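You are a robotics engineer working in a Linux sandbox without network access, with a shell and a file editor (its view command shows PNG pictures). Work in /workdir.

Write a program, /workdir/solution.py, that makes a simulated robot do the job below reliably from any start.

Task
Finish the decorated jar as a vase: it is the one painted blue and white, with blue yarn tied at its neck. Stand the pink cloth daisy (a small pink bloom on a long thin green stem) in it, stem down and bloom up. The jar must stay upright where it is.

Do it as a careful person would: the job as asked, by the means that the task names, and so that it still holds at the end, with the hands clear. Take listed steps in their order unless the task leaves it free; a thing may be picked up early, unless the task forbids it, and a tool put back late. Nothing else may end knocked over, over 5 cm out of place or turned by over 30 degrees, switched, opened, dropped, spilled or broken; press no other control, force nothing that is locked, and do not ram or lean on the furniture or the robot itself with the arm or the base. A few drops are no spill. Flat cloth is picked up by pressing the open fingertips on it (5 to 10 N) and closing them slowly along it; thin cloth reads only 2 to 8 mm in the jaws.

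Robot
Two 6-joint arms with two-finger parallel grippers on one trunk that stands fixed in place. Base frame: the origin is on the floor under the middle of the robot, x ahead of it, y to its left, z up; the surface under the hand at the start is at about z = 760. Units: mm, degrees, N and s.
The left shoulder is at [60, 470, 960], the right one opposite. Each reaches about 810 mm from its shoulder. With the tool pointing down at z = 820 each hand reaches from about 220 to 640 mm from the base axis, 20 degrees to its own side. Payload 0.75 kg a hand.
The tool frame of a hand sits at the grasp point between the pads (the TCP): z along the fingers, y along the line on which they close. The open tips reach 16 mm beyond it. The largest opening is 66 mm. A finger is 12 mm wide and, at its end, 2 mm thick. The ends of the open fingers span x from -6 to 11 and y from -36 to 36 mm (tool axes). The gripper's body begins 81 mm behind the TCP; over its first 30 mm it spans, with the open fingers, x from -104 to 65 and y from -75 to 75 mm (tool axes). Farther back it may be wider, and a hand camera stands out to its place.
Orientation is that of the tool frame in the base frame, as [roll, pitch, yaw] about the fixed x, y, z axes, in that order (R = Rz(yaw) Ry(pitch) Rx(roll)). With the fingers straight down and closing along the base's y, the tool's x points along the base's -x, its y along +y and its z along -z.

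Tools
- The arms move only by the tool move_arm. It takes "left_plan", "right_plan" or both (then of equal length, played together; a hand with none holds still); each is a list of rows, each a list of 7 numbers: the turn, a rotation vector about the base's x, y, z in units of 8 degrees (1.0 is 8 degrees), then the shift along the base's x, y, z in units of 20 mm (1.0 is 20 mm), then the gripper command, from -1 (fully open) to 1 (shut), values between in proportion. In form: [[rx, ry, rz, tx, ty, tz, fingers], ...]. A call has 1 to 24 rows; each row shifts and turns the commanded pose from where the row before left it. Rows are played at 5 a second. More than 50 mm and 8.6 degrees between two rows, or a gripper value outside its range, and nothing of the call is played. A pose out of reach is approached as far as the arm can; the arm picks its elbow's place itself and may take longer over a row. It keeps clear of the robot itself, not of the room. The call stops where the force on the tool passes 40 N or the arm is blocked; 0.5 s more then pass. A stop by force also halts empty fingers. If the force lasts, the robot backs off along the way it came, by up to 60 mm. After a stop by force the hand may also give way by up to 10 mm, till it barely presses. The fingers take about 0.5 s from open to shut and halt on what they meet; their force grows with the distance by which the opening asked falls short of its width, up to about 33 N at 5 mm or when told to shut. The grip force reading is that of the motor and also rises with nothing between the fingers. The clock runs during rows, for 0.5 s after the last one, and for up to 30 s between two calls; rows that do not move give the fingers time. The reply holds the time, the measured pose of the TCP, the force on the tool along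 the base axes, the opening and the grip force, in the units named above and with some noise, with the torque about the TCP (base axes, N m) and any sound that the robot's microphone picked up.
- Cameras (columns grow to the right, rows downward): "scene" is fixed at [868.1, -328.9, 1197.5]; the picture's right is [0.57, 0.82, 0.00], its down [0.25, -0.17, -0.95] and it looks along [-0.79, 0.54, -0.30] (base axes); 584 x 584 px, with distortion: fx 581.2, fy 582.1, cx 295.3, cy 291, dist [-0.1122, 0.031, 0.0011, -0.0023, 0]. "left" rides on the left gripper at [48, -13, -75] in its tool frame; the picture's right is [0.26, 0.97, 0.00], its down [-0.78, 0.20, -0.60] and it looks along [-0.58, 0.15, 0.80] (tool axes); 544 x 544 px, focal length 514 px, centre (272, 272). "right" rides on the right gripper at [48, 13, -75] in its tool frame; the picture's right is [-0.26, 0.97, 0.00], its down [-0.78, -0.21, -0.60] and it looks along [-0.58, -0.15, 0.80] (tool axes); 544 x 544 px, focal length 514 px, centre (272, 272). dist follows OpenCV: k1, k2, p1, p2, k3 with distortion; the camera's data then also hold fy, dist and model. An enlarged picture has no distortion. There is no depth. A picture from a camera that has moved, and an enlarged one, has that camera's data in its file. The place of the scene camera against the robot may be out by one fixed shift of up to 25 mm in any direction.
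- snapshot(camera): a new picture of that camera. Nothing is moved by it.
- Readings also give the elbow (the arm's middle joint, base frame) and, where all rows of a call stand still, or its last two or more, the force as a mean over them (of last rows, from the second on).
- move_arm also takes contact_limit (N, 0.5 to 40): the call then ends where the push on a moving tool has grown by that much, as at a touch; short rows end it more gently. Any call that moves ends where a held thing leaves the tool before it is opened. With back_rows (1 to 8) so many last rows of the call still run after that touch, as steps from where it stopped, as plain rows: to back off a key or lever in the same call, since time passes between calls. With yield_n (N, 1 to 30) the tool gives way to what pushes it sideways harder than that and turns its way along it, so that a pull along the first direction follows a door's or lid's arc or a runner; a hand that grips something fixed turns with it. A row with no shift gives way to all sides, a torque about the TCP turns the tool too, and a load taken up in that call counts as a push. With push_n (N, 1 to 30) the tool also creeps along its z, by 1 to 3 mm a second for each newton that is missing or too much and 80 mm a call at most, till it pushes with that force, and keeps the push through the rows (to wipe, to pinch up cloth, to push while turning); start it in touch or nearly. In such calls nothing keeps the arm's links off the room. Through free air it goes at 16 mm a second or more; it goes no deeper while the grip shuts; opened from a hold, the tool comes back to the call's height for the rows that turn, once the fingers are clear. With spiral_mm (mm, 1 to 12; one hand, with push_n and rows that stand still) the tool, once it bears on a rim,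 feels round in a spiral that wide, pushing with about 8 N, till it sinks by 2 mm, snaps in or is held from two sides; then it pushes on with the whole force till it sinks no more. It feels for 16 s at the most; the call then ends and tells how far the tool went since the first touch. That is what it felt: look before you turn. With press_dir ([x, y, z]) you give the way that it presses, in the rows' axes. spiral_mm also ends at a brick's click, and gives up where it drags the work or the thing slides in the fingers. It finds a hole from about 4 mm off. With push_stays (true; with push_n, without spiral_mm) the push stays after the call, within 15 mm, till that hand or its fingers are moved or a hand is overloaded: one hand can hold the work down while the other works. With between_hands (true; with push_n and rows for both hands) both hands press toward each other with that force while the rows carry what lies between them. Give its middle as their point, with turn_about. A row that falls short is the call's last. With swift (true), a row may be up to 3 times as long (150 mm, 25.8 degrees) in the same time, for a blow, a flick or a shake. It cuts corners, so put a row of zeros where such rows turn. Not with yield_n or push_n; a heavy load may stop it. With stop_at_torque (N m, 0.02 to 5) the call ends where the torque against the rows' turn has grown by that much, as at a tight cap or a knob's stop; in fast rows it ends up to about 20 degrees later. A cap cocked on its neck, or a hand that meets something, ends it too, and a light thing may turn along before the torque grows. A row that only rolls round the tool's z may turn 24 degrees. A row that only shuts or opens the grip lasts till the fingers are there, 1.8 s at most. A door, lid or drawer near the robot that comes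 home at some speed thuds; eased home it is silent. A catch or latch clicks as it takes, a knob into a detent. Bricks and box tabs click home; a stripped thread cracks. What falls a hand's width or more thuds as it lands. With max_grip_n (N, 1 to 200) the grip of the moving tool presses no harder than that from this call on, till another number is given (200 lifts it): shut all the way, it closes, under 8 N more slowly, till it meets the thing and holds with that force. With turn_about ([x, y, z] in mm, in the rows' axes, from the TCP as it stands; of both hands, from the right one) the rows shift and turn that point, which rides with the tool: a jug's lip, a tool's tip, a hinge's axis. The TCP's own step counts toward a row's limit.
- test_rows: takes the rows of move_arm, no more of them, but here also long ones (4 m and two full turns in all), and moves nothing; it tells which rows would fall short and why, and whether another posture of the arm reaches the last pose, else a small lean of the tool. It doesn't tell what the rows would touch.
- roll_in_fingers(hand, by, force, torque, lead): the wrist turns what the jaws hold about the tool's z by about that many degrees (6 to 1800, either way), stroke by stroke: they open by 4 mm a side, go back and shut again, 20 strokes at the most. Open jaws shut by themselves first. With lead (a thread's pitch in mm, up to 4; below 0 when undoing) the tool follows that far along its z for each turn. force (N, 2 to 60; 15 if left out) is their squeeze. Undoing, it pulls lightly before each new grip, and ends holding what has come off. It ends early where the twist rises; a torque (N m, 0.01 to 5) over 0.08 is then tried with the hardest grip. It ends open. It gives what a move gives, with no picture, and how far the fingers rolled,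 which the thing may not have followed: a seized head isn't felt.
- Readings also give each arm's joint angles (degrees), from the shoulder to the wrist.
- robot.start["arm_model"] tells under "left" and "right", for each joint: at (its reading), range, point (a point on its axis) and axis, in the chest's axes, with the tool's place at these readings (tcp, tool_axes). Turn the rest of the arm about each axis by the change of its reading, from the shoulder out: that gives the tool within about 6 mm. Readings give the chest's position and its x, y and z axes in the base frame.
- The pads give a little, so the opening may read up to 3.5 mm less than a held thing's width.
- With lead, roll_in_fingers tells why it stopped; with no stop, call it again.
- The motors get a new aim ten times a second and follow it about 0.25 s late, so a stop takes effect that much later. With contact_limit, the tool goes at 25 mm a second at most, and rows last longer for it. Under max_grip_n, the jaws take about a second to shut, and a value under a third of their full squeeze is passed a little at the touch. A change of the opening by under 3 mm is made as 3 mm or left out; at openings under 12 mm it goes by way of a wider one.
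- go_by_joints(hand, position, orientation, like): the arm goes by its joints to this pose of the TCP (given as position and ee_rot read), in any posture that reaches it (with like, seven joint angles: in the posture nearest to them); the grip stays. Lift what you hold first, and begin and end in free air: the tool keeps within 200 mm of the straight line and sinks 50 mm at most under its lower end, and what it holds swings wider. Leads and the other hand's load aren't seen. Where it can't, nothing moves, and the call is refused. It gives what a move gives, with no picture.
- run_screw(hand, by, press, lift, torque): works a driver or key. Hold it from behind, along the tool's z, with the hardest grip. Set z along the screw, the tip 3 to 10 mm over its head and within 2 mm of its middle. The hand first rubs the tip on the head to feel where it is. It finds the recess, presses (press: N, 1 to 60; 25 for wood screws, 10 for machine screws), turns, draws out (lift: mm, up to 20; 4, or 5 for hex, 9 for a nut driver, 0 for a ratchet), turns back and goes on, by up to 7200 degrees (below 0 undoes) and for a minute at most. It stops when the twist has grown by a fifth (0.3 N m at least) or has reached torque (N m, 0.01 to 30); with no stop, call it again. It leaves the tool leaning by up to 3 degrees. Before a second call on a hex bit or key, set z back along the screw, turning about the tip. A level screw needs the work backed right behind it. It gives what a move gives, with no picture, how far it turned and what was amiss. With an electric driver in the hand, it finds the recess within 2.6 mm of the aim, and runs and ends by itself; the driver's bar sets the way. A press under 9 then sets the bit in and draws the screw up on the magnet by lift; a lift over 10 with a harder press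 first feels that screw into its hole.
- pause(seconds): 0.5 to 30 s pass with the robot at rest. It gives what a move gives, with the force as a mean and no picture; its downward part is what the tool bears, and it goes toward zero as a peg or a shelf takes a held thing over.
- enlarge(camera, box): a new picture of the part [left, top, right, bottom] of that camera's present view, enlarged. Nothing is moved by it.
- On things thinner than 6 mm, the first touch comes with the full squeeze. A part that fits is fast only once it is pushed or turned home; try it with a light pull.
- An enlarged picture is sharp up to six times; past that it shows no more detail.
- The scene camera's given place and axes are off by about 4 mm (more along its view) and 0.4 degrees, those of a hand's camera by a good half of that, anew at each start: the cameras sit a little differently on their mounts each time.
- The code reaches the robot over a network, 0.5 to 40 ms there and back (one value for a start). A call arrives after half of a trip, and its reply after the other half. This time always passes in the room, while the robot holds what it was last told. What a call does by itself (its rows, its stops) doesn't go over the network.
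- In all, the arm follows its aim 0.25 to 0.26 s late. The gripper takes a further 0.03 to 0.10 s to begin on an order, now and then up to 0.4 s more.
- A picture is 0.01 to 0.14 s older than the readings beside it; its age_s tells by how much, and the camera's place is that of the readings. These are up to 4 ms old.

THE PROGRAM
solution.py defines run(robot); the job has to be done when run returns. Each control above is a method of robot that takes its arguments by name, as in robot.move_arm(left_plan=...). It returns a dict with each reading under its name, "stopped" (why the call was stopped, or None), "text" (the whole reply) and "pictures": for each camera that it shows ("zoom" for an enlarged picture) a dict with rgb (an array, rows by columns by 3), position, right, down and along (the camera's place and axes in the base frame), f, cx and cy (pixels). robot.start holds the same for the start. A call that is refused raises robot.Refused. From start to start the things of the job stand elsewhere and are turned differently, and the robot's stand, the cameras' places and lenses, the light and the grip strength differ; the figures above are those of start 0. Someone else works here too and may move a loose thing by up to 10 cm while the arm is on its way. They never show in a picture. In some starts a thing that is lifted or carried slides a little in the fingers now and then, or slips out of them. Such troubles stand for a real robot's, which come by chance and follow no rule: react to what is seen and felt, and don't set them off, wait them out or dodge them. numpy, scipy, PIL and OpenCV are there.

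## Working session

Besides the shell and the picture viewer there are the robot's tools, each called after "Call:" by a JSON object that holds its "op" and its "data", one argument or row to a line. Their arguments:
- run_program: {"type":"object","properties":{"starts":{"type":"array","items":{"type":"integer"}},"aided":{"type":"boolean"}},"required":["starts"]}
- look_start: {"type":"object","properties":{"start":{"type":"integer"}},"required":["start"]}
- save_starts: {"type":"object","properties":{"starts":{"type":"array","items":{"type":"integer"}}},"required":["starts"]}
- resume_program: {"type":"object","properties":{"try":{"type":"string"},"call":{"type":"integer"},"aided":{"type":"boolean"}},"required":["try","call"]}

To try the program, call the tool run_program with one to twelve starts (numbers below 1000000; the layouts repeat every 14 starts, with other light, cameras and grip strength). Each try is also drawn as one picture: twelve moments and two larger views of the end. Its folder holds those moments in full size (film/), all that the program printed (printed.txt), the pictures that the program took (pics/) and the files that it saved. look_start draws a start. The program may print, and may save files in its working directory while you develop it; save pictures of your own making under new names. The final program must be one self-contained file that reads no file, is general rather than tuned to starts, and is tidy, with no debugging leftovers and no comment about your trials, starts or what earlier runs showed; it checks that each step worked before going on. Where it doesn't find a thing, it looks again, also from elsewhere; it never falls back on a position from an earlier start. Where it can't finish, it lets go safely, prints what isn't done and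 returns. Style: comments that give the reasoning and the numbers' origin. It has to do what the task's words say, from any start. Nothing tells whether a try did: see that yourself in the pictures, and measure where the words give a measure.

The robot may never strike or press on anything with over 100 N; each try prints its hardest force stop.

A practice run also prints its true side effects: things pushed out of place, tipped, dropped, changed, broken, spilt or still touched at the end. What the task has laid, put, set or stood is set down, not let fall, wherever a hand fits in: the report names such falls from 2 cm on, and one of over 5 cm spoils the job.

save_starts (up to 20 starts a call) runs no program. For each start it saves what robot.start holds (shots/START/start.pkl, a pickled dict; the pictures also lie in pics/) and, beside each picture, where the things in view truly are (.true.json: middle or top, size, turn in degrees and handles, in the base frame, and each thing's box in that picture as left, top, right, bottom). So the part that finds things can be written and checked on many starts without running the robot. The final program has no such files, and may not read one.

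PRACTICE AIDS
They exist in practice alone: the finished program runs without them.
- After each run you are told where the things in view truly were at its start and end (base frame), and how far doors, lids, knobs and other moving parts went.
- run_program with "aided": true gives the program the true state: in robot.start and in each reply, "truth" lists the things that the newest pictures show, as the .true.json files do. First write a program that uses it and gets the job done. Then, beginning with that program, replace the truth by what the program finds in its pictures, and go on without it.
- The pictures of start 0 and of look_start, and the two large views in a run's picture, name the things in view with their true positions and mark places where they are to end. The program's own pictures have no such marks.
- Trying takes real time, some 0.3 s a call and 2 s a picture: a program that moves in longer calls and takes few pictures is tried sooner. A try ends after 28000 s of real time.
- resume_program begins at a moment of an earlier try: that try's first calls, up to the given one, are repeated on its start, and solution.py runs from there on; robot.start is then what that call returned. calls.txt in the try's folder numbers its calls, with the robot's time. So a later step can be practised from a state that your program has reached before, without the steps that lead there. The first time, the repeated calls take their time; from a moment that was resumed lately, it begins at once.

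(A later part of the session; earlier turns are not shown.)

View /workdir/runs/012_start58/film.png

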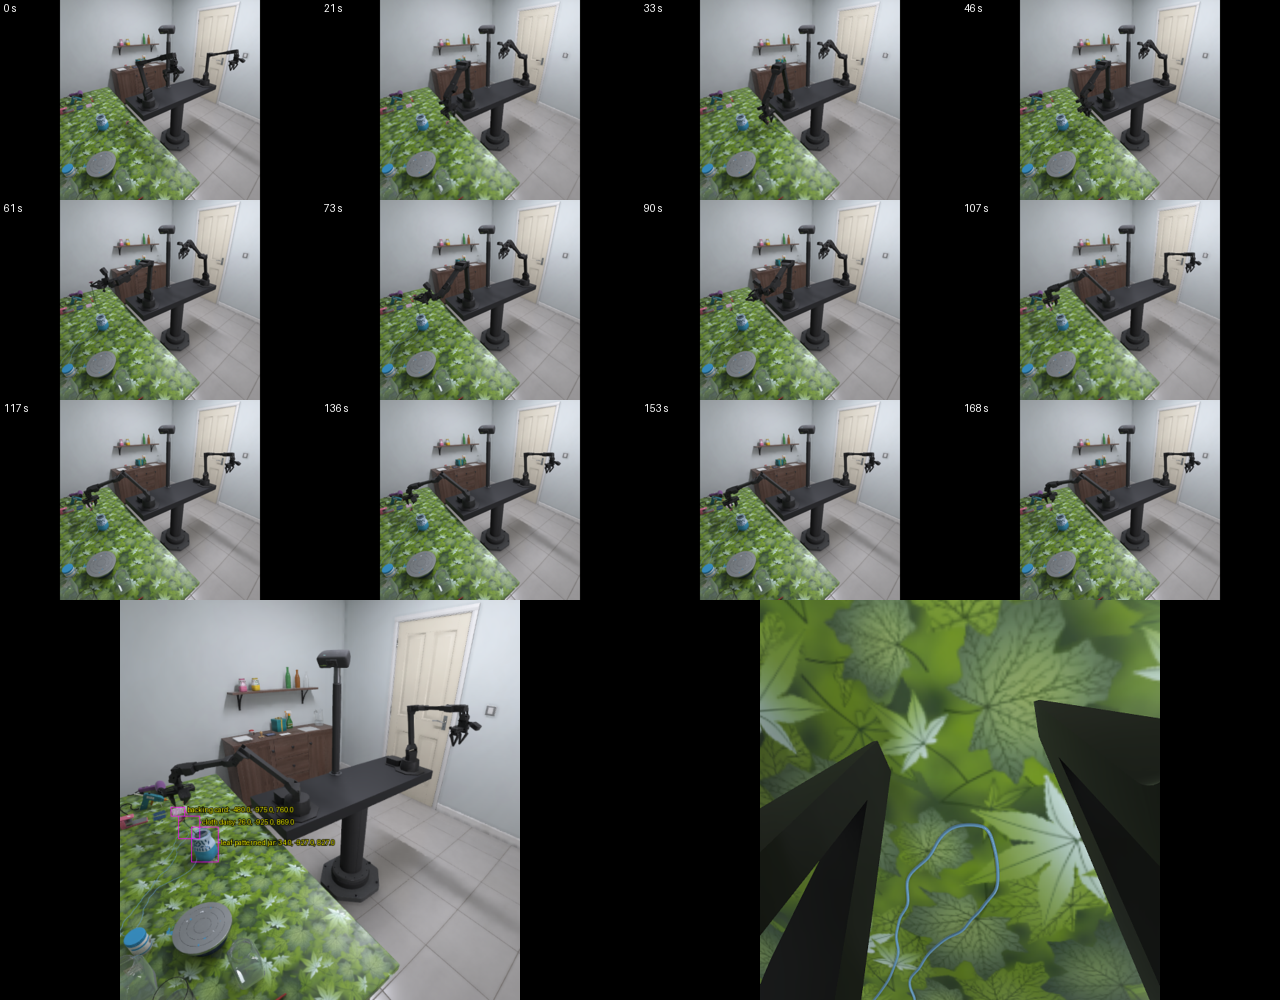

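```bash
cd /workdir && cat dev/build.sh && wc -l dev/p*.py && cat dev/p1.py
```

```text
#!/bin/bash
# build.sh [final|hookfile]
cd /workdir
cat dev/p1.py dev/p2.py dev/p3.py > dev/main.py
if [ "$1" = final ]; then cp dev/main.py solution.py
elif [ -n "$1" ]; then (cat dev/main.py; sed "/^#HOOK/r $1" dev/tail.py) > solution.py
else cat dev/main.py dev/tail.py > solution.py; fi
python -m py_compile solution.py && awk 'length>120{print FILENAME": "FNR": "length}' dev/main.py
python -m pyflakes dev/main.py 2>/dev/null
wc -l dev/main.py
   591 dev/p1.py
   363 dev/p2.py
   471 dev/p3.py
   107 dev/part_arm.py
    91 dev/part_collect.py
   128 dev/part_find.py
   181 dev/part_plan.py
   164 dev/part_view.py
  2096 total
"""Stands the pink cloth daisy in the blue and white jar.

The arms are soft and their readings are some degrees off, so nothing is placed by readings alone:

1. The print of the table cloth ties all pictures together and gives the true pose of each camera and hand.
2. The jar is found by its two colours, the daisy as a pink spot with a straight green stem running from it.
3. One hand pinches the stem just under the bloom and turns level, so that the stem hangs plumb.
4. The scene camera and the other hand's camera guide the stem through the mouth and down to the jar's floor.
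5. The hand opens and draws back, and the cameras check that the daisy stands.

A step that fails raises Trouble; the hand backs out and the job goes on from what is then seen.
Units are mm and degrees, places are in the base frame, and a pose is (position, rotation matrix).
"""
import itertools
from collections import Counter, namedtuple

import cv2
import numpy as np
from scipy.optimize import least_squares
from scipy.spatial.transform import Rotation

UP = np.array([0.0, 0.0, 1.0])
TABLE_Z = 760.0  # Given with the task.

# Measured sizes of the two things. The jar is 81 mm square with round corners; its radius is taken over the corners.
JAR_HEIGHT, JAR_RADIUS, JAR_FLOOR, MOUTH_RADIUS = 135.0, 44.0, 8.0, 28.0
DAISY_LENGTH, BLOOM_RADIUS, STEM_RADIUS = 215.0, 21.0, 1.7
LYING_Z = TABLE_Z + 19.5  # A lying daisy rests on its petals and its tip: this is the middle of its bloom.
STANDING_Z = TABLE_Z + 205  # The same for a daisy that leans in the jar by the 20 to 25 degrees that the mouth allows.

# Gripper commands. Ajar (43 mm) leaves the bloom in sight; narrow (20 mm) keeps yarn beside the stem out of the pinch.
OPEN, AJAR, NARROW, SHUT = -1.0, -0.3, 0.4, 1.0
SQUEEZE = 15  # N: plenty for a few grams, and half of what the fingers can do.
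# Tool axes, from the gripper's description. The stem is pinched in the middle of the fingers' width and 9 mm from
# their ends, so that the ends pass over any yarn that lies under a daisy propped up by its bloom.
PINCH = np.array([2.5, 0.0, 7.0])
FINGERTIPS = np.array([[x, y, 16.0] for x in (-6, 11) for y in (-11, 11)])
# Balls (x, y, z, radius) that cover the wrist, the gripper's body, its camera and the open fingers, in tool axes.
HAND_BALLS = np.array([
    [0, 0, -200, 42], [0, 0, -150, 42], [0, 0, -100, 30], [0, 52, -98, 28], [0, -52, -98, 28],
    [-78, 0, -104, 33], [-42, 0, -118, 26], [48, 0, -85, 20],
    [0, 42, -58, 26], [0, -42, -58, 26], [0, 34, -24, 16], [0, -34, -24, 16]], float)
# The robot's own stand, measured: the box of the plank that carries the arms, and the pole behind it.
PLANK = np.array([[-290.0, -630.0, 770.0], [165.0, 630.0, 840.0]])
POLE = np.array([-250.0, 0.0])

HOVER = 80.0  # Height over the grasp where the arm's swings begin and end; joint friction eats up to 20 mm of it.
LEAN = 8.0  # The daisy is let go leaning away from the hand, so that it tips away from the fingers.
RETREAT = 110.0  # Takes the fingers past the bloom whichever way it leans: 70 mm of lean, its radius and a margin.


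class Trouble(Exception):
    """A step did not work."""


# ---------------------------------------------------------------- geometry

def unit(v):
    return v / np.linalg.norm(v, axis=-1, keepdims=True)


def flat(v):
    """The horizontal direction of v."""
    return unit(v * np.array([1.0, 1.0, 0.0]))


def turn(axis, degrees):
    """Rotation matrix (or a stack of them) about a unit axis."""
    return Rotation.from_rotvec(np.multiply.outer(np.radians(degrees), axis)).as_matrix()


def level(degrees):
    """Horizontal unit vector(s) with this heading."""
    a = np.radians(degrees)
    return np.stack([np.cos(a), np.sin(a), np.zeros_like(a)], -1)


def angle_about(axis, a, b):
    """Signed angle that turns a towards b about the axis."""
    return np.degrees(np.arctan2(axis @ np.cross(a, b), a @ b - (a @ axis) * (b @ axis)))


def angle_between(a, b):
    return np.degrees(np.arctan2(np.linalg.norm(np.cross(a, b)), a @ b))


def align(a, b):
    """Smallest rotation that takes the unit vector a to b."""
    return turn(unit(np.cross(a, b) + 1e-12), angle_between(a, b))


def distance(a, b):
    return np.linalg.norm(a - b, axis=-1)


def ramp(value, low, high):
    """0 below low, 1 above high, and linear between them."""
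    return np.clip((value - low) / (high - low), 0, 1)


def square_grid(steps):
    """All horizontal offsets with x and y taken from the steps."""
    return np.stack(np.meshgrid(steps, steps, 0.0), -1).reshape(-1, 3)


class Rod:
    """The daisy's axis: the middle of the bloom's top, and the unit vector from the stem's tip towards it."""

    def __init__(self, top, axis):
        self.top, self.axis = np.asarray(top, float), unit(np.asarray(axis, float))

    @classmethod
    def resting(cls, top, heading):
        """With the tip on the table."""
        top = np.r_[top[:2], max(top[2], TABLE_Z + STEM_RADIUS)]
        rise = min((top[2] - TABLE_Z - STEM_RADIUS) / DAISY_LENGTH, 0.85)
        return cls(top, np.sqrt(1 - rise ** 2) * level(heading) + rise * UP)

    @property
    def tip(self):
        return self.at(DAISY_LENGTH)

    def at(self, from_top):
        return self.top - np.multiply.outer(from_top, self.axis)

    def at_height(self, z):
        return self.top + self.axis * (z - self.top[2]) / self.axis[2]

    def ends(self):
        return self.at([0, DAISY_LENGTH])

    def turned(self, from_top, axis):
        """Swung about one of its points into this direction."""
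        return Rod(self.at(from_top) + from_top * axis, axis)

    def placed(self, position, rotation):
        """From the axes of a tool at this pose to the base frame."""
        return Rod(position + rotation @ self.top, rotation @ self.axis)

    def held_by(self, position, rotation):
        """From the base frame to the axes of a tool at this pose."""
        return Rod((self.top - position) @ rotation, self.axis @ rotation)


# ---------------------------------------------------------------- cameras

def camera_pose(picture):
    axes = np.column_stack([picture["right"], picture["down"], picture["along"]])
    return np.array(picture["position"], float), Rotation.from_matrix(axes).as_matrix()


def sample(image, pixels):
    """Interpolated values of an image at an array of pixel places."""
    grid = pixels.reshape(-1, pixels.shape[-2], 2).astype(np.float32)
    values = cv2.remap(image, grid, None, cv2.INTER_LINEAR, borderMode=cv2.BORDER_REPLICATE)
    return values.reshape(pixels.shape[:-1] + image.shape[2:])


class Station:
    """One placing of a camera, with the error of its given pose: a turn (degrees) about a pivot, and a shift (mm)."""

    def __init__(self, name, pivot, error=np.zeros(6)):
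        self.name, self.pivot, self.error = name, np.array(pivot, float), error
        self.matches = 0  # How many spots of the cloth tie it to other stations.

    def correct(self, position, rotation, error=None):
        """The true pose of something that is read at this one."""
        error = self.error if error is None else error
        fix = cv2.Rodrigues(np.radians(error[:3]))[0]
        return self.pivot + fix @ (position - self.pivot) + error[3:], fix @ rotation

    def reading_for(self, position, rotation):
        """What the tool has to read to be truly at this pose; on a short way its error travels with it."""
        return position - self.error[3:], cv2.Rodrigues(np.radians(self.error[:3]))[0].T @ rotation


class View:
    """A picture with its camera model and its colour maps (0 to 1)."""

    def __init__(self, picture, station):
        self.station, self.given = station, camera_pose(picture)
        self.focal = np.array([picture["f"], picture.get("fy", picture["f"])])
        self.centre = np.array([picture["cx"], picture["cy"]]) - 0.5
        self.dist = np.array(picture.get("dist", np.zeros(5)), float)
        self.size = np.array(picture["rgb"].shape[1::-1])
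        # Differences of logarithms are colour ratios, which stay the same in light and shade. The ramps lie between
        # each thing's colour and the cloth's, with about 0.1 to spare for a camera's colour cast.
        self.log = np.log(picture["rgb"].astype(np.float32) + 8)
        red, green, blue = cv2.GaussianBlur(self.log, (0, 0), 0.8).transpose(2, 0, 1)
        self.pink = ramp(red - green, 0.15, 0.35) * ramp(blue - green + 0.15 * (red - green), -0.05, 0.08)
        self.blue = ramp(green - red, 0.3, 0.5) * ramp(blue - green, -0.12, 0.02)
        self.white = ramp(blue - green, -0.12, -0.02) * (1 - self.blue) * ramp(green - np.median(green), -0.9, -0.5)
        self.cloth = cv2.blur(ramp(2 * green - red - blue, 0.05, 0.25) * ramp(green - blue, 0.0, 0.1), (9, 9))
        # Green against red tells the stem from the cloth best; the other two channels vary more within the print.
        self.tint = np.dstack([green - red, 0.4 * (green - blue), 0.35 * green])

    @property
    def pose(self):
        return self.station.correct(*self.given)

    @property
    def eye(self):
        return self.pose[0]

    def project(self, points):
        eye, axes = self.pose
        local = (points - eye) @ axes
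        spots = np.clip(local[..., :2] / np.maximum(local[..., 2:], 1e-3), -3, 3)
        if self.dist.any():
            k1, k2, p1, p2, k3 = self.dist
            x, y = spots[..., 0], spots[..., 1]
            r2 = np.minimum(x * x + y * y, 1)  # The lens model holds in the picture only; far outside it folds back.
            gain = 1 + r2 * (k1 + r2 * (k2 + r2 * k3))
            spots = np.stack([x * gain + 2 * p1 * x * y + p2 * (r2 + 2 * x * x),
                              y * gain + p1 * (r2 + 2 * y * y) + 2 * p2 * x * y], -1)
        return spots * self.focal + self.centre

    def rays(self, pixels):
        spots = ((pixels - self.centre) / self.focal).reshape(-1, 1, 2)
        spots = cv2.undistortPoints(spots, np.eye(3), self.dist).reshape(-1, 2)
        return unit(np.c_[spots, np.ones(len(spots))] @ self.pose[1].T)

    def down_to(self, rays, z):
        """Where the rays reach this height; those that do not sink end far away."""
        return self.eye + rays * (z - self.eye[2]) / np.minimum(rays[..., 2:], -0.02)

    def scale(self, points):
        """Pixels per millimetre at these points."""
        eye, axes = self.pose
        return self.focal[0] / np.maximum((points - eye) @ axes[:, 2], 1.0)

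    def inside(self, pixels):
        return ((pixels >= 0) & (pixels <= self.size - 1)).all(-1)

    def shows(self, points):
        return self.inside(self.project(points))

    def read(self, image, points):
        """A colour map's values at points of the room; 0 outside the picture."""
        pixels = self.project(points)
        return sample(image, pixels) * self.inside(pixels)


def tied(views):
    """The views whose pose the cloth has confirmed, or all if there is none."""
    return [view for view in views if view.station.matches] or views


class Cloth:
    """A plan of where bare cloth has been seen, in cells of 25 mm as far out as the arms reach."""

    STEPS = np.arange(-1300, 1301, 25.0)
    CELLS = (TABLE_Z * UP + square_grid(STEPS)).reshape(len(STEPS), len(STEPS), 3)

    def __init__(self):
        self.bare = np.zeros(self.CELLS.shape[:2], np.float32)

    def add(self, view):
        self.bare[view.read(view.cloth, self.CELLS) > 0.6] = 1

    def places(self):
        return self.CELLS[::2, ::2][self.bare[::2, ::2] > 0]

    def is_bare_round(self, daisy):
        """Whether there is room for a lying daisy, and for open fingers beside it."""
        beside = np.outer([-35, 0, 35], unit(np.cross(UP, daisy.axis)))
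        points = daisy.at(np.linspace(-30, DAISY_LENGTH + 10, 10))[:, None] + beside
        return sample(self.bare, (points[..., :2] - self.STEPS[0]) / 25).min() > 0.5


def table_to_camera(position, rotation):
    """Homography from table points (x, y, 1) to directions in the camera."""
    return rotation.T @ np.column_stack([[1, 0, 0], [0, 1, 0], TABLE_Z * UP - position])


class Patch:
    """The cloth's print in one picture, as features of its plan view at 1 mm a pixel.

    Plan views look alike from all sides and need no turning or scaling to be compared.
    """

    def __init__(self, view):
        self.station, self.given = view.station, view.given
        self.drawn_by = table_to_camera(*view.pose)
        self.points, self.looks = np.zeros((0, 2)), None
        grid = np.stack(np.meshgrid(*[np.linspace(0, n - 1, 16) for n in view.size]), -1).reshape(-1, 2)
        ground = view.down_to(view.rays(grid), TABLE_Z)
        # Seen at less than 15 degrees (sine 1 / 3.8) the print is too smeared to be of use.
        ground = ground[distance(ground, view.eye) < 3.8 * (view.eye[2] - TABLE_Z), :2]
        if len(ground) < 8:
            return
        middle = np.median(ground, 0)
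        low, high = np.maximum(ground.min(0), middle - 450), np.minimum(ground.max(0), middle + 450)
        x, y = np.meshgrid(np.arange(low[0], high[0] + 20), np.arange(low[1], high[1] + 20))
        pixels = view.project(np.stack([x, y, np.full_like(x, TABLE_Z)], -1))
        blur = np.clip(0.3 * view.scale(np.r_[middle, TABLE_Z]), 0.3, 3)
        grey = sample(cv2.GaussianBlur(view.log[..., :2].mean(-1), (0, 0), blur), pixels)
        # Whatever is wider than a printed leaf's lobe is lighting and is taken out.
        grey = np.clip(128 + 130 * (grey - cv2.GaussianBlur(grey, (0, 0), 12)), 0, 255).astype(np.uint8)
        cloth = view.inside(pixels) & (cv2.GaussianBlur(sample(view.cloth, pixels), (0, 0), 5) > 0.3)
        sift = cv2.SIFT_create(contrastThreshold=0.02)
        found = sift.detect(grey, cv2.erode(cloth.astype(np.uint8), np.ones((9, 9))))
        found = sorted({k.pt: k for k in found if k.size < 16}.values(), key=lambda k: -k.response)[:1200]
        if len(found) >= 12:
            unturned = [cv2.KeyPoint(*k.pt, k.size, 0, k.response, k.octave) for k in found]
            found, self.looks = sift.compute(grey, unturned)
            self.points = np.array([k.pt for k in found]) + low

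    def to_table(self, error=None):
        """Homography from the plan view as it was drawn to the table."""
        return np.linalg.solve(table_to_camera(*self.station.correct(*self.given, error)), self.drawn_by)

    def placed(self):
        return cv2.perspectiveTransform(self.points[None], self.to_table())[0]

    def match(self, other):
        """Pairs of plan points that show the same spot of the cloth in both patches, or None."""
        # The print repeats, so only partners within what 6 degrees make at arm's length are considered.
        near = (distance(self.placed()[:, None], other.placed()) < 130).astype(np.uint8)
        pairs = [m for m in cv2.BFMatcher().knnMatch(self.looks, other.looks, 2, mask=near) if len(m) == 2]
        pairs = np.array([(a.queryIdx, a.trainIdx) for a, b in pairs if a.distance < 0.8 * b.distance])
        # Any 4 pairs fit a homography; 14 do not by chance.
        if len(pairs) < 14:
            return None
        mine, theirs = self.points[pairs[:, 0]], other.points[pairs[:, 1]]
        good = np.flatnonzero(cv2.findHomography(mine, theirs, cv2.RANSAC, 1.5)[1])
        if len(set(pairs[good, 1])) < 14:
            return None
        good = good[::len(good) // 60 + 1]
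        return mine[good], theirs[good]


class Survey:
    """Finds the errors of all stations from the spots of cloth that their pictures share."""

    def __init__(self):
        self.stations, self.patches, self.links = [], [], []

    def add(self, view):
        new = Patch(view)
        if not len(new.points):
            return
        if view.station not in self.stations:
            self.stations.append(view.station)
        shared = [(view.shows(np.c_[p.placed(), np.full(len(p.points), TABLE_Z)]).sum(), p)
                  for p in self.patches if p.station is not view.station]
        links = []
        # A handful of partners fixes a pose; more only cost time.
        for _, old in sorted(shared, key=lambda s: -s[0])[:8]:
            pairs = new.match(old) if len(links) < 5 else None
            if pairs is not None:
                links.append((new, old, *pairs))
        if links and not self.adjust(self.links + links):
            return
        for _, old, points, _ in links:
            new.station.matches += len(points)
            old.station.matches += len(points)
        self.patches.append(new)
        self.links += links

    def adjust(self, links):
        """Fits the scene's station and the 8 newest of the hands. False if the links cannot all be right."""
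        hands = [s for s in self.stations if s.name != "scene"]
        free = [s for s in self.stations if s not in hands[:-8]]
        links = [k for k in links if k[0].station in free or k[1].station in free]
        patches = {p for k in links for p in k[:2]}
        # Standard deviations from the robot's description: the scene camera is true in its axes but shifted by up
        # to 25 mm, a hand is some millimetres and 2 to 6 degrees off. A feature is good to about 0.8 mm.
        spread = np.array([np.repeat([0.3, 12] if s.name == "scene" else [3, 4], 3) for s in free])

        def misfit(errors):
            error_of = dict(zip(free, errors.reshape(-1, 6)))
            maps = {p: p.to_table(error_of.get(p.station)) for p in patches}
            gaps = [cv2.perspectiveTransform(b[None], np.linalg.solve(maps[p], maps[q]))[0] - a for p, q, a, b in links]
            return np.r_[np.concatenate(gaps).ravel() / 0.8, errors / spread.ravel()]

        fit = least_squares(misfit, np.concatenate([s.error for s in free]), xtol=1e-4, ftol=1e-5, max_nfev=25)
        errors = fit.x.reshape(-1, 6)
        if np.abs(errors / spread).max() > 4.5 or np.percentile(np.abs(fit.fun), 98) > 3:
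            return False
        for station, error in zip(free, errors):
            station.error = error
        return True


# ---------------------------------------------------------------- finding things

def spots(view, image):
    """(ray, solid angle) of each patch of a colour map that is more than grain."""
    _, _, stats, centres = cv2.connectedComponentsWithStats(cv2.dilate((image > 0.5).astype(np.uint8), np.ones((3, 3))))
    return [(view.rays(centre)[0], area / view.focal.prod())
            for centre, area in zip(centres[1:], stats[1:, cv2.CC_STAT_AREA]) if area > 12]


def bloom_sized(solid_angle, far):
    """A bloom shows 1400 mm2 of its face, more with blur, and little when it is edge on and half hidden."""
    return 70 < solid_angle * far ** 2 < 2800


def blooms_at(view, z):
    """Where the pink spots of a view would be at this height, if they then have a bloom's size."""
    places = [(view.down_to(ray, z), size) for ray, size in spots(view, view.pink)]
    return [place for place, size in places if bloom_sized(size, distance(place, view.eye))]


def blooms_in_space(views):
    """Places where two cameras both see a pink spot of a bloom's size."""
    sightings = [(view, *spot) for view in views for spot in spots(view, view.pink)]
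    places = []
    for (a, ray_a, size_a), (b, ray_b, size_b) in itertools.combinations(sightings, 2):
        if 15 < angle_between(ray_a, ray_b) < 165:
            far_a, far_b = np.linalg.lstsq(np.column_stack([ray_a, -ray_b]), b.eye - a.eye, rcond=None)[0]
            on_a, on_b = a.eye + far_a * ray_a, b.eye + far_b * ray_b
            # The middles of two views of one bloom differ by up to half its radius.
            if min(far_a, far_b) > 0 and distance(on_a, on_b) < 12:
                if bloom_sized(size_a, far_a) and bloom_sized(size_b, far_b):
                    places.append((on_a + on_b) / 2)
    return places


def pink_near(place, views):
    """Whether a camera sees pink within a leaning daisy's reach of this place."""
    return any(np.linalg.norm(np.cross(ray, place - v.eye)) < 110 for v in views for ray, _ in spots(v, v.pink))


def jar_fit(view, places):
    """How well a jar at each place agrees with the picture (up to 1), and its shares of blue and white.

    The jar is blue up to 55 mm and white from there to its shoulder at 110 mm. Blue beside it or ahead of its foot
    counts against a place: that centres the fit and rules out blue things of another size. What the picture cuts
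    off lowers the fit of all places alike, or it would pull the jar into the picture.
    """
    towards = flat(view.eye - places.mean(0))
    front = turn(UP, np.arange(-80, 81, 16)) @ towards
    sides = np.outer([-47, -43, 43, 47], np.cross(UP, towards))

    def mean_at(image, ring, heights):
        points = places[:, None] + (ring[:, None] + np.outer(heights, UP)).reshape(-1, 3)
        shown = view.shows(points)
        return view.read(image, points).sum(1) / np.maximum(shown.sum(1), 1) * shown.mean()

    blue = mean_at(view.blue, 37 * front, np.arange(3, 50, 6.5))
    white = mean_at(view.white, 36 * front, np.arange(64, 106, 8))
    spill = mean_at(view.blue, sides, [12, 24, 36, 48]) + mean_at(view.blue, 46 * front, [0])
    return 0.6 * blue + 0.4 * white - 0.3 * spill, blue, white


def climb_to_jar(views, place):
    """The place near this one where a jar fits all views best, and its fit in the best view that shows both colours."""
    # Two wide passes, since the blue leaves on the white part can put the first guess far out, then a fine one.
    for reach in (50, 30, 10):
        places = place + square_grid(np.linspace(-reach, reach, 17))
        fits = np.array([jar_fit(view, places) for view in views])
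        total = fits[:, 0].sum(0)
        weights = np.maximum(total - 0.97 * total.max(), 0) + 1e-9
        place = weights @ places / weights.sum()
    score, blue, white = fits[:, :, total.argmax()].T
    return np.max(score * (blue > 0.55) * (white > 0.3)), place


def find_jar(views, in_reach):
    """The middle of the jar's foot, or None if no view shows more than half of it."""
    guesses = []
    for view in views:
        for ray, size in spots(view, view.blue):
            # The blue band's face is about 4400 mm2; its middle is 28 mm up and as far ahead of the jar's axis.
            face = view.down_to(ray, TABLE_Z + 28)
            place = face - 28 * UP + 28 * flat(ray)
            if 400 < size * distance(face, view.eye) ** 2 < 11000 and in_reach(place):
                if all(distance(place, guess) > 20 for guess in guesses):
                    guesses.append(place)
    return max([(0.5, None)] + [climb_to_jar(views, guess) for guess in guesses], key=lambda found: found[0])[1]


def stem_evidence(view, points, axes):
    """For lines sampled at points (n, m, 3): how much each sample looks like a piece of stem, -0.3 to 1.

    The cloth is green too, so colour is not enough. A stem differs from what lies on both sides of it in the same
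    way, is a purer green than that, and hardly changes along its length.
    """
    middle = view.project(points)
    step = view.project(points + STEM_RADIUS * unit(np.cross(axes[:, None], points - view.eye))) - middle
    left, inner_a, inner_b, right = (sample(view.tint, middle + k * step) for k in (-1.9, -0.35, 0.35, 1.9))
    inner = (inner_a + inner_b) / 2
    contrast = np.sqrt(np.maximum(((inner - left) * (inner - right)).sum(-1), 0))
    greener = np.minimum(inner_a[..., 0], inner_b[..., 0]) - np.maximum(left[..., 0], right[..., 0])
    change = distance(inner[:, 1:], inner[:, :-1])
    change = np.minimum(np.c_[change[:, :1], change], np.c_[change, change[:, -1:]])
    green = ramp(inner[..., 0], 0.05, 0.22) * ramp(inner[..., 1], 0.0, 0.08)
    # The print's own grain makes about 0.04 in these units, a plainly visible stem 0.2.
    evidence = (contrast + np.clip(greener, -0.1, 0.1) - 1.5 * change - 0.04) / 0.15
    return np.clip(evidence, -0.3, 1) * green * view.inside(middle)


# The stem in one view: how many mm of it were seen, its line, and the samples' places along it with their evidence.
Trace = namedtuple("Trace", "view seen rod marks evidence")


def trace(view, guess, pivot, spin, swing, slide, span):
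    """The best line within this swing about the spin axis and this sideways slide of the guess.

    Pivot and span are measured from the daisy's top. The first pass steps by less than the stem's radius, so that
    it cannot be missed; the second refines it.
    """
    marks = np.linspace(*span, 36)
    centre, axis = guess.at(pivot), guess.axis
    pitch = np.degrees(STEM_RADIUS / np.abs(marks - pivot).max())
    for turns, slides in ((np.arange(-swing, swing, pitch), np.arange(-slide, slide + 0.1, 1.25)),
                          (np.linspace(-1.5, 1.5, 13) * pitch, np.linspace(-1.5, 1.5, 11))):
        axes = np.repeat(turn(spin, turns) @ axis, len(slides), 0)
        centres = centre + unit(np.cross(spin, axes)) * np.tile(slides, len(turns))[:, None]
        evidence = stem_evidence(view, centres[:, None] + (pivot - marks)[:, None] * axes[:, None], axes)
        best = evidence.sum(1).argmax()
        centre, axis = centres[best], axes[best]
    return Trace(view, evidence[best].mean() * np.ptp(marks), Rod(centre + pivot * axis, axis), marks, evidence[best])


def traces_near(views, guess, pivot, swing, slide, span):
    """The stem's line in each view that shows it near the guess, the clearest first."""
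    traces = []
    for view in views:
        marks = np.linspace(*span, 40)
        marks = marks[view.shows(guess.at(marks))]
        side = np.cross(unit(guess.at(pivot) - view.eye), guess.axis)
        # A piece under 20 mm, or one seen within 15 degrees of end on, has no direction to speak of.
        if len(marks) and np.ptp(marks) > 20 and np.linalg.norm(side) > 0.25:
            found = trace(view, guess, pivot, unit(np.cross(guess.axis, side)), swing, slide, marks[[0, -1]])
            # What the print gives by chance grows with the root of the length and stays under twice that.
            if found.seen > 2 * np.sqrt(np.ptp(marks)):
                traces.append(found)
    return sorted(traces, key=lambda t: -t.seen)


def spread_of(traces):
    """The widest angle between the traces' planes of sight, 0 to 90 degrees."""
    normals = [np.cross(t.rod.axis, t.rod.top - t.view.eye) for t in traces]
    return max([90 - abs(90 - angle_between(a, b)) for a, b in itertools.combinations(normals, 2)], default=0)


def fuse(guess, traces, slack=np.full(6, 25.0)):
    """The rod that lies in the planes of sight of all traces; what they leave open stays as guessed.

    Slack is the guess's uncertainty (mm) in x, y and z of the top and of the tip; a clear trace is good to 0.5 mm.
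    """
    rows, sums = [np.eye(6) / slack], [guess.ends().ravel() / slack]
    for view, _, rod, marks, evidence in traces:
        normal = unit(np.cross(rod.axis, rod.top - view.eye))
        share, weight = marks / DAISY_LENGTH, np.maximum(evidence, 0) / 3
        rows.append(weight[:, None] * np.c_[np.outer(1 - share, normal), np.outer(share, normal)])
        sums.append(weight * (normal @ view.eye))
    top, tip = np.linalg.lstsq(np.vstack(rows), np.concatenate(sums), rcond=None)[0].reshape(2, 3)
    return Rod(top, top - tip)


def slide_to_bloom(views, rod, reach):
    """Moves the rod along itself till its top is in the bloom. Returns the best view's fit (up to 1) and the Rod."""
    shifts = np.arange(-reach, reach + 0.1, 0.5)
    spokes = turn(rod.axis, np.arange(0, 360, 15)) @ unit(np.cross(rod.axis, views[0].eye - rod.top))

    def ring(view, radius, depth):
        return view.read(view.pink, rod.at(depth - shifts)[:, None] + radius * spokes).mean(1)

    # The petals form a shallow cup: two rings that lie on it should be pink, two just outside it should not.
    fits = np.array([ring(v, 10, 6) + ring(v, 15, 3.5) - ring(v, 27, 1) - ring(v, 27, 7) for v in views]) / 2
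    total = fits.sum(0)
    weights = np.maximum(total - 0.85 * total.max(), 0) + 1e-9
    return fits[:, total.argmax()].max(), Rod(rod.at(-weights @ shifts / weights.sum()), rod.axis)


def resting_daisy(view, bloom):
    """The best Trace of all headings from a pink spot; nothing counts as seen if the spot has no bloom's shape."""
    found = trace(view, Rod.resting(bloom, 0.0), 0, UP, 180, 10, (20, DAISY_LENGTH - 8))
    fit, rod = slide_to_bloom([view], found.rod, 20)
    return found._replace(seen=found.seen * (fit > 0.2), rod=rod)


def stands_in(jar, bloom, views):
    """Whether this bloom is that of a daisy in the jar: high up, off to one side, with a stem that runs to the rim."""
    if abs(bloom[2] - STANDING_Z) > 30 or not 25 < distance(bloom[:2], jar[:2]) < 110:
        return False
    rim = jar + JAR_HEIGHT * UP + (MOUTH_RADIUS - STEM_RADIUS) * flat(bloom - jar)
    return bool(traces_near(views, Rod(bloom, bloom - rim), 0, 15, 6, (20, 80)))


def yarn_under(view, daisy, grasp):
    """Whether there is blue on the table where the fingertips will close."""
    along = flat(daisy.axis)
    sweep = square_grid(np.linspace(-1, 1, 21)) @ np.array([10 * along, 13 * np.cross(UP, along), UP])
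    return view.read(view.blue, np.r_[daisy.at(grasp.from_top)[:2], TABLE_Z + 2] + sweep).mean() > 0.02
```

```bash
cd /workdir && cat dev/p2.py
```

```text
# ---------------------------------------------------------------- the arms

class Arm:
    """One arm: its model, its newest readings and its moves."""

    def __init__(self, robot, name):
        self.robot, self.name = robot, name
        self.grip = OPEN
        self.hold = None  # The daisy in the tool's axes as they are read, while it is in the fingers.
        start = robot.start
        model = start["arm_model"][name]
        self.used = [i for i, (low, high) in enumerate(model["range"]) if high > low]
        self.range = np.array(model["range"])[self.used]
        chest = np.array(start["chest axes"])
        axes = unit(np.array(model["axis"])[self.used]) @ chest
        points = np.vstack([np.array(model["point"])[self.used], model["tcp"]]) @ chest + start["chest position"]
        tool = Rotation.from_matrix((np.array(model["tool_axes"]) @ chest).T).as_matrix()
        # The model is given at the present readings; turn it back to all joints at zero.
        for k, i in enumerate(self.used):
            back = turn(axes[k], -model["at"][i])
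            points[k + 1:] = (points[k + 1:] - points[k]) @ back.T + points[k]
            axes[k + 1:] = axes[k + 1:] @ back.T
            tool = back @ tool
        self.axes, self.points, self.tool, self.shoulder = axes, points, tool, points[1]
        self.read(start)
        self.station, self.moved = Station(name, self.position), False
        eye, camera = camera_pose(start["pictures"][name])
        self.mount = (eye - self.position) @ self.rotation, self.rotation.T @ camera

    def read(self, reply):
        self.position = np.array(reply[self.name + "_position"])
        self.rotation = Rotation.from_euler("xyz", reply[self.name + "_ee_rot"], degrees=True).as_matrix()
        self.joints = np.array(reply[self.name + "_joint angles"])[self.used]
        self.gap = reply[self.name + "_finger_gap"]

    def forward(self, joints):
        """Joint points (n, 7, 3; the last is the TCP) and tool axes (n, 3, 3)."""
        joints = np.atleast_2d(joints)
        rotation, chain = np.eye(3), [np.tile(self.points[0], (len(joints), 1))]
        for k in range(6):
            rotation = rotation @ turn(self.axes[k], joints[:, k])
            chain.append(chain[-1] + rotation @ (self.points[k + 1] - self.points[k]))
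        return np.stack(chain, 1), rotation @ self.tool

    def solve(self, position, rotation):
        """Joint angles for a pose, with the elbow up and the wrist bent down as at the start; None if out of reach.

        The last three axes meet in the wrist, so the first three follow from its place alone.
        """
        ax, (_, shoulder, elbow, _, wrist, _, tcp) = self.axes, self.points
        aim = position + rotation @ self.tool.T @ (wrist - tcp) - shoulder
        upper, fore = elbow - shoulder, wrist - elbow
        a, b, reach = np.linalg.norm([upper, fore, aim], axis=1)
        if not 180 < reach < a + b - 15:  # Neither folded up nor straight; the command leads the arm by up to 15 mm.
            return None
        q = np.zeros(6)
        q[0] = angle_about(ax[0], np.cross(ax[1], UP), aim)
        q[2] = np.degrees(np.arccos((reach ** 2 - a * a - b * b) / (2 * a * b))) - angle_about(ax[2], upper, fore)
        q[1] = angle_about(ax[1], upper + turn(ax[2], q[2]) @ fore, turn(ax[0], -q[0]) @ aim)
        rest = (turn(ax[0], q[0]) @ turn(ax[1], q[1]) @ turn(ax[2], q[2])).T @ rotation @ self.tool.T
        frame = np.array([ax[3], ax[4], np.cross(ax[3], ax[4])])
        q[3:] = Rotation.from_matrix(frame @ rest @ frame.T).as_euler("XYX", degrees=True)
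        q[5] *= np.sign(ax[5] @ ax[3])
        return q if self.margin(q) > 0 else None

    def solve_all(self, poses):
        """Joint angles for poses that follow each other; None if one is out of reach or a joint would wrap round."""
        joints = []
        for pose in poses:
            q = self.solve(*pose)
            if q is None or (joints and np.abs(q - joints[-1]).max() > 70):
                return None
            joints.append(q)
        return np.array(joints)

    def margin(self, q):
        """Degrees to spare. Six are kept for a hand's error; with the wrist within 15 of straight its rolls race."""
        return min((q - self.range[:, 0]).min() - 6, (self.range[:, 1] - q).min() - 6, q[..., 4].min() - 15)

    def balls(self, joints=None, hold=None):
        """Balls (n, m, 4) that cover the arm at these joint angles, and the daisy if it is held."""
        chain, rotation = self.forward(self.joints if joints is None else joints)
        steps = np.linspace(0, 1, 6)[:, None]
        links = [chain[:, None, i] * (1 - steps) + chain[:, None, j] * steps for i, j in ((1, 2), (2, 4))]
        riders, hold = HAND_BALLS, hold or self.hold
        if hold:
            riders = np.r_[riders, np.c_[hold.at(np.linspace(0, DAISY_LENGTH, 8)), [BLOOM_RADIUS] + 7 * [5]]]
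        centres = np.concatenate(links + [chain[:, None, 6] + riders[:, :3] @ rotation.transpose(0, 2, 1)], 1)
        radii = np.r_[np.full(12, 38.0), riders[:, 3]]  # The links are about 60 mm square.
        return np.dstack([centres, np.tile(radii, (len(centres), 1))])

    def faces(self, target):
        """Whether the hand's camera has the target in the middle third of its picture."""
        eye, axes = self.position + self.rotation @ self.mount[0], self.rotation @ self.mount[1]
        return angle_between(axes[:, 2], target - eye) < 9

    def send(self, rows, **options):
        """Plays rows of turn and shift with the present grip. Returns why the call was stopped, or None."""
        plan = np.c_[rows[:, :3] / 8, rows[:, 3:] / 20, np.full(len(rows), self.grip)]
        reply = self.robot.move_arm(**{self.name + "_plan": plan.tolist()}, **options)
        self.read(reply)
        self.moved = True
        return reply["stopped"]

    def play(self, positions, rotations):
        """Moves by the steps between these poses."""
        turns = Rotation.from_matrix(rotations[1:] @ rotations[:-1].transpose(0, 2, 1)).as_rotvec(degrees=True)
        rows = np.c_[turns, np.diff(positions, axis=0)]
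        for part in np.array_split(rows, -(-len(rows) // 24)):
            stopped = self.send(part)
            if stopped:
                raise Trouble(f"the {self.name} arm {stopped}")

    def follow(self, path):
        chain, rotations = self.forward(path)
        self.play(chain[:, 6], rotations)

    def straight(self, position, rotation, step):
        """One straight move, in rows of this length; a turn counts as the way of a point 250 mm out."""
        swing = Rotation.from_matrix(rotation @ self.rotation.T).as_rotvec()
        count = int(max(distance(position, self.position), 250 * np.linalg.norm(swing)) / step) + 1
        share = np.r_[np.linspace(0, 1, count + 1), 1][:, None]
        self.play(self.position + share * (position - self.position),
                  Rotation.from_rotvec(share * swing).as_matrix() @ self.rotation)

    def settle(self, position, rotation, step=10.0, within=2.0):
        """The soft joints come to rest off their command, so what is left of the way is commanded again.

        Friction swallows some 7 mm of such corrections. More than that means touch, where each further
        millimetre would press harder.
        """
        self.straight(position, rotation, step)
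        swallowed = 0.0
        while distance(position, self.position) > within and swallowed < 7:
            self.straight(position, rotation, step)
            swallowed += distance(position, self.position)
        if distance(position, self.position) > 12:
            raise Trouble(f"the {self.name} arm does not get to its place")

    def unjam(self):
        """The elbow is straight at 11 degrees and jams at its stop beyond that; a move by joints bends it again."""
        if self.joints[2] > 15:
            return
        position = self.position + 30 * flat(self.shoulder - self.position)
        joints, like = self.solve(position, self.rotation), np.zeros(7)
        if joints is not None:
            like[self.used] = joints
            angles = Rotation.from_matrix(self.rotation).as_euler("xyz", degrees=True)
            self.read(self.robot.go_by_joints(
                hand=self.name, position=position.tolist(), orientation=angles.tolist(), like=like.tolist()))
            self.moved = True

    def fingers(self, grip, **options):
        """The daisy rolls as the fingers close on it, which can end the call early; then it is given again."""
        self.grip = grip
        if self.send(np.zeros((6, 6)), **options):
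            self.send(np.zeros((6, 6)), **options)


# ---------------------------------------------------------------- planning
# Costs are in rough degrees of wrist motion. They only rank choices that are all possible.

def jar_gap(balls, jar):
    """Least gap between the balls and the jar."""
    beside = np.maximum(distance(balls[..., :2], jar[:2]) - JAR_RADIUS, 0)
    above = np.maximum(balls[..., 2] - TABLE_Z - JAR_HEIGHT, 0)
    return (np.hypot(beside, above) - balls[..., 3]).min(-1)


def room(balls, jar=None, others=None):
    """Least gap, for each posture, between the balls and the table, the robot's stand, the jar and other balls."""
    centres = balls[..., :3]
    gaps = [centres[..., 2] - TABLE_Z, distance(centres, np.clip(centres, *PLANK)),
            distance(centres[..., :2], POLE) - 60]
    if others is not None:
        others = others.reshape(-1, 4)
        # The other arm's place is uncertain too, by about 20 mm.
        gaps.append((distance(centres[..., None, :], others[:, :3]) - others[:, 3]).min(-1) - 20)
    gap = (np.min(gaps, 0) - balls[..., 3]).min(-1)
    return gap if jar is None else np.minimum(gap, jar_gap(balls, jar))


def sight(eye, targets, balls):
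    """Least gap between the balls and the lines from the eye to the targets."""
    balls, lines = balls.reshape(-1, 4), np.atleast_2d(targets) - eye
    centres = balls[:, :3] - eye
    share = np.clip(centres @ lines.T / (lines ** 2).sum(1), 0, 1)
    return (distance(centres[:, None], share[..., None] * lines) - balls[:, 3:]).min()


# Ways to bend a swing, the mildest first: bulges of the first three joints, and a lead or lag of the wrist.
DETOURS = sorted(itertools.product((0, -12, 12, -25, 25), (0, -8, -18, -32), (0, -14, 14), (0, -0.25, 0.25)),
                 key=lambda d: np.linalg.norm(np.multiply(d, (1, 0.8, 0.8, 40))))


def route(arm, start, goal, jar, others=None, hold=None):
    """Joint angles, one set for each row, of a clear swing from start to goal; None if there is none."""
    def path_of(count, *detour):
        share = (1 - np.cos(np.linspace(0, np.pi, count + 1)))[:, None] / 2
        bulge = np.r_[detour[:3], detour[3] * (goal - start)[3:]]
        return start + share * (goal - start) + np.sin(np.pi * share) * bulge

    for detour in DETOURS:
        path = path_of(30, *detour)
        # The elbow must not come near straight, where the robot might choose to flip it.
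        if path[:, 2].min() < min(30, start[2], goal[2]) - 0.1 or arm.margin(path) < min(0, arm.margin(start)) - 0.1:
            continue
        balls = arm.balls(path, hold)
        # Keep 45 mm from what is known, for sag and lag, and 75 mm from the table, for the low things on it.
        gaps = np.minimum(room(balls, jar, others), 0.6 * (balls[..., 2] - balls[..., 3] - TABLE_Z).min(1))
        # The ends may be closer than that; from them the gap has to widen with the way gone.
        travel = np.r_[0, np.cumsum(distance(balls[1:], balls[:-1]).max(1))]
        wanted = np.minimum(45, np.minimum(gaps[0] + travel / 8, gaps[-1] + (travel[-1] - travel) / 8) - 6)
        if (gaps >= wanted).all():
            # At most 40 mm and 0.12 rad a row, safely under the 50 mm and 8.6 degrees allowed.
            chain, rotations = arm.forward(path)
            swings = Rotation.from_matrix(rotations[1:] @ rotations[:-1].transpose(0, 2, 1)).magnitude()
            rows = 30 * max(distance(chain[1:, 6], chain[:-1, 6]).max() / 40, swings.max() / 0.12)
            return path_of(int(rows) + 2, *detour)
    return None


# A way to take the daisy from above: the place on its stem, the side of the hand's camera (-1: towards the tip),
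# the fingers' tilt towards the tip and their roll about the stem.
Grasp = namedtuple("Grasp", "from_top side tilt roll")
# The stem is bare between the bloom's cup (to 14 mm from the top) and the leaves (43 to 115 mm), and below those.
# Only a hold near the top stays above the jar's rim; the two low ones serve to fetch the daisy to a better place.
# Tilted fingers overhang the bloom, so they keep farther from it.
GRASPS = [Grasp(*g) for g in itertools.product((32, 38, 135, 170), (-1, 1), (5, 15, -5, 25, -15, -30), (0, 10, -10))
          if g[0] == (38 if g[2] > 15 else 32) or g[0] > 115]


def grasp_pose(daisy, grasp, over_yarn=False):
    """The tool's true pose for a grasp.

    For a stem that lies flat the fingertips are aimed 1.5 mm into the table, which the soft joints make a light
    touch. Over yarn they keep 5 mm up, as far as that leaves them 4 mm under the stem's middle.
    """
    across = unit(np.cross(UP, daisy.axis))
    y, z = -grasp.side * across, turn(across, grasp.tilt) @ np.cross(across, daisy.axis)
    rotation = turn(daisy.axis, grasp.roll) @ np.column_stack([np.cross(y, z), y, z])
    position = daisy.at(grasp.from_top) - rotation @ PINCH
    lowest = (position + FINGERTIPS @ rotation.T)[:, 2].min()
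    floor = np.clip(daisy.at(grasp.from_top)[2] - 4, TABLE_Z - 1.5, TABLE_Z + (5 if over_yarn else -1.5))
    return position + max(floor - lowest, 0) * UP, rotation


def approach(position, rotation, height):
    """The pose at this height over a grasp.

    The last 16 mm are plumb. Above them the hand backs off along its camera's line of sight to the pinch, which
    keeps the stem in the picture.
    """
    back = rotation @ np.array([0.5, 0, -1])
    return position + 16 * UP + (height - 16) * back / back[2], rotation


def upright_pose(hold, heading, jar, tip_height, lean=0.0):
    """Tool pose with the fingers on this heading and the stem in the jar's neck, its tip this high over the table."""
    rotation = align(hold.axis, UP)
    rotation = turn(level(heading + 90), lean) @ turn(UP, angle_about(UP, rotation[:, 2], level(heading))) @ rotation
    tip = Rod(jar + (JAR_HEIGHT - 25) * UP, rotation @ hold.axis).at_height(TABLE_Z + tip_height)
    return tip - rotation @ hold.tip, rotation


def rim_gap(hold, jar):
    """Gap between hand and jar when a daisy held in this way stands on the jar's floor."""
    position, rotation = upright_pose(hold, 0.0, jar, JAR_FLOOR, LEAN)
    return jar_gap(np.c_[position + HAND_BALLS[:, :3] @ rotation.T, HAND_BALLS[:, 3]], jar)


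def over_mouth(jar):
    """Points of the stem over the jar that the cameras should see."""
    return jar + np.outer(JAR_HEIGHT + np.array([10, 70, 130]), UP)


def insertions(arm, hold, jar):
    """Yields (heading, joint angles from over the mouth to the end of the retreat) for all headings in reach."""
    for heading in range(0, 360, 10):
        position, rotation = upright_pose(hold, heading, jar, JAR_FLOOR, LEAN)
        joints = arm.solve_all([upright_pose(hold, heading, jar, JAR_HEIGHT + 60), upright_pose(hold, heading, jar, 60),
                                (position, rotation), (position - RETREAT * level(heading), rotation)])
        if joints is not None and room(arm.balls(joints, hold)[:, :-8]).min() > 15:
            yield heading, joints


class Carry(namedtuple("Carry", "cost heading joints path")):
    """The swing to the jar, and the joint angles of the insertion that follows it."""

    def postures(self):
        return np.r_[self.joints, self.path[::3]]


def plan_carry(arm, start, hold, jar, eye, avoid=()):
    """The best Carry from these joint angles, or None.

    Good ones leave the joints room for corrections, do not hide the stem from the eye and keep off the headings
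    to avoid.
    """
    options = []
    for heading, joints in insertions(arm, hold, jar):
        cost = 3 * max(22 - arm.margin(joints), 0) + 2 * max(50 - joints[:, 2].min(), 0)
        cost += max(15 - sight(eye, over_mouth(jar), arm.balls(joints[0], hold)[:, :-8]), 0)
        cost += sum(3 * max(40 - angle_between(level(heading), level(h)), 0) for h in avoid)
        options.append((cost + 0.1 * np.abs(joints[0] - start).max(), heading, joints))
    for cost, heading, joints in sorted(options, key=lambda o: o[0])[:5]:
        path = route(arm, start, joints[0], jar, hold=hold)
        if path is not None:
            return Carry(cost, heading, joints, path)
    return None


def reaches_jar(arm, jar):
    """Whether the arm can stand a daisy that it holds in the plainest way in the jar."""
    daisy = Rod.resting(LYING_Z * UP, 0.0)
    return any(insertions(arm, daisy.held_by(*grasp_pose(daisy, GRASPS[0])), jar))


Pick = namedtuple("Pick", "cost arm grasp hover carry")


def plan_pick(arms, daisy, jar, eye, failed=()):
    """The best Pick, or None. Its carry is None if the daisy has to be laid down and taken again.

    After two failed Picks with one arm and side, another comes out ahead.
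    """
    options = []
    for arm, grasp in itertools.product(arms, GRASPS):
        position, rotation = grasp_pose(daisy, grasp)
        poses = approach(position, rotation, HOVER), (position, rotation), (position + HOVER * UP, rotation)
        joints = arm.solve_all(poses)
        gap = -1 if joints is None else room(arm.balls(joints)[:, :12 + len(HAND_BALLS)], jar).min()
        if gap > 4:
            # Best is a hand nearly upright, with its camera on the stem, room beside the jar and joints to spare.
            cost = grasp.from_top / 2 + 40 * (grasp.side > 0) + abs(grasp.tilt - 5) + 2 * abs(grasp.roll)
            cost += 4 * max(22 - gap, 0) + 2 * max(15 - arm.margin(joints), 0) + max(50 - joints[:, 2].min(), 0)
            cost += 25 * sum(pick.arm is arm and pick.grasp.side == grasp.side for pick in failed)
            options.append((cost, arm, grasp, joints, daisy.held_by(position, rotation)))
    best, able = None, [arm for arm in arms if reaches_jar(arm, jar)]
    for cost, arm, grasp, (hover, _, lifted), hold in sorted(options, key=lambda o: o[0]):
        if best and cost >= best.cost:
            break
        carry = plan_carry(arm, lifted, hold, jar, eye) if arm in able and rim_gap(hold, jar) > 10 else None
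        cost += carry.cost if carry else 300
        if not best or cost < best.cost:
            best = Pick(cost, arm, grasp, hover, carry)
    return best


def viewpoints(arm, target, slopes):
    """Yields (cost, eye, joint angles) with the hand's camera looking down at the target by one of the slopes."""
    for heading, far, slope in itertools.product(range(0, 360, 15), (420, 520, 680, 850, 1050), slopes):
        along = -np.cos(np.radians(slope)) * level(heading) - np.sin(np.radians(slope)) * UP
        right = level(heading - 90)
        rotation = np.column_stack([right, np.cross(along, right), along]) @ arm.mount[1].T
        eye = target - far * along
        joints = arm.solve(eye - rotation @ arm.mount[0], rotation)
        if joints is not None:
            # Near the target is sharp; near the shoulder keeps the hand off tall things at the back of the table.
            cost = far / 10 + abs(slope - slopes[0]) + 0.05 * np.abs(joints - arm.joints).max()
            yield cost + 0.3 * max(distance(eye[:2], arm.shoulder[:2]) - 480, 0), eye, joints
```

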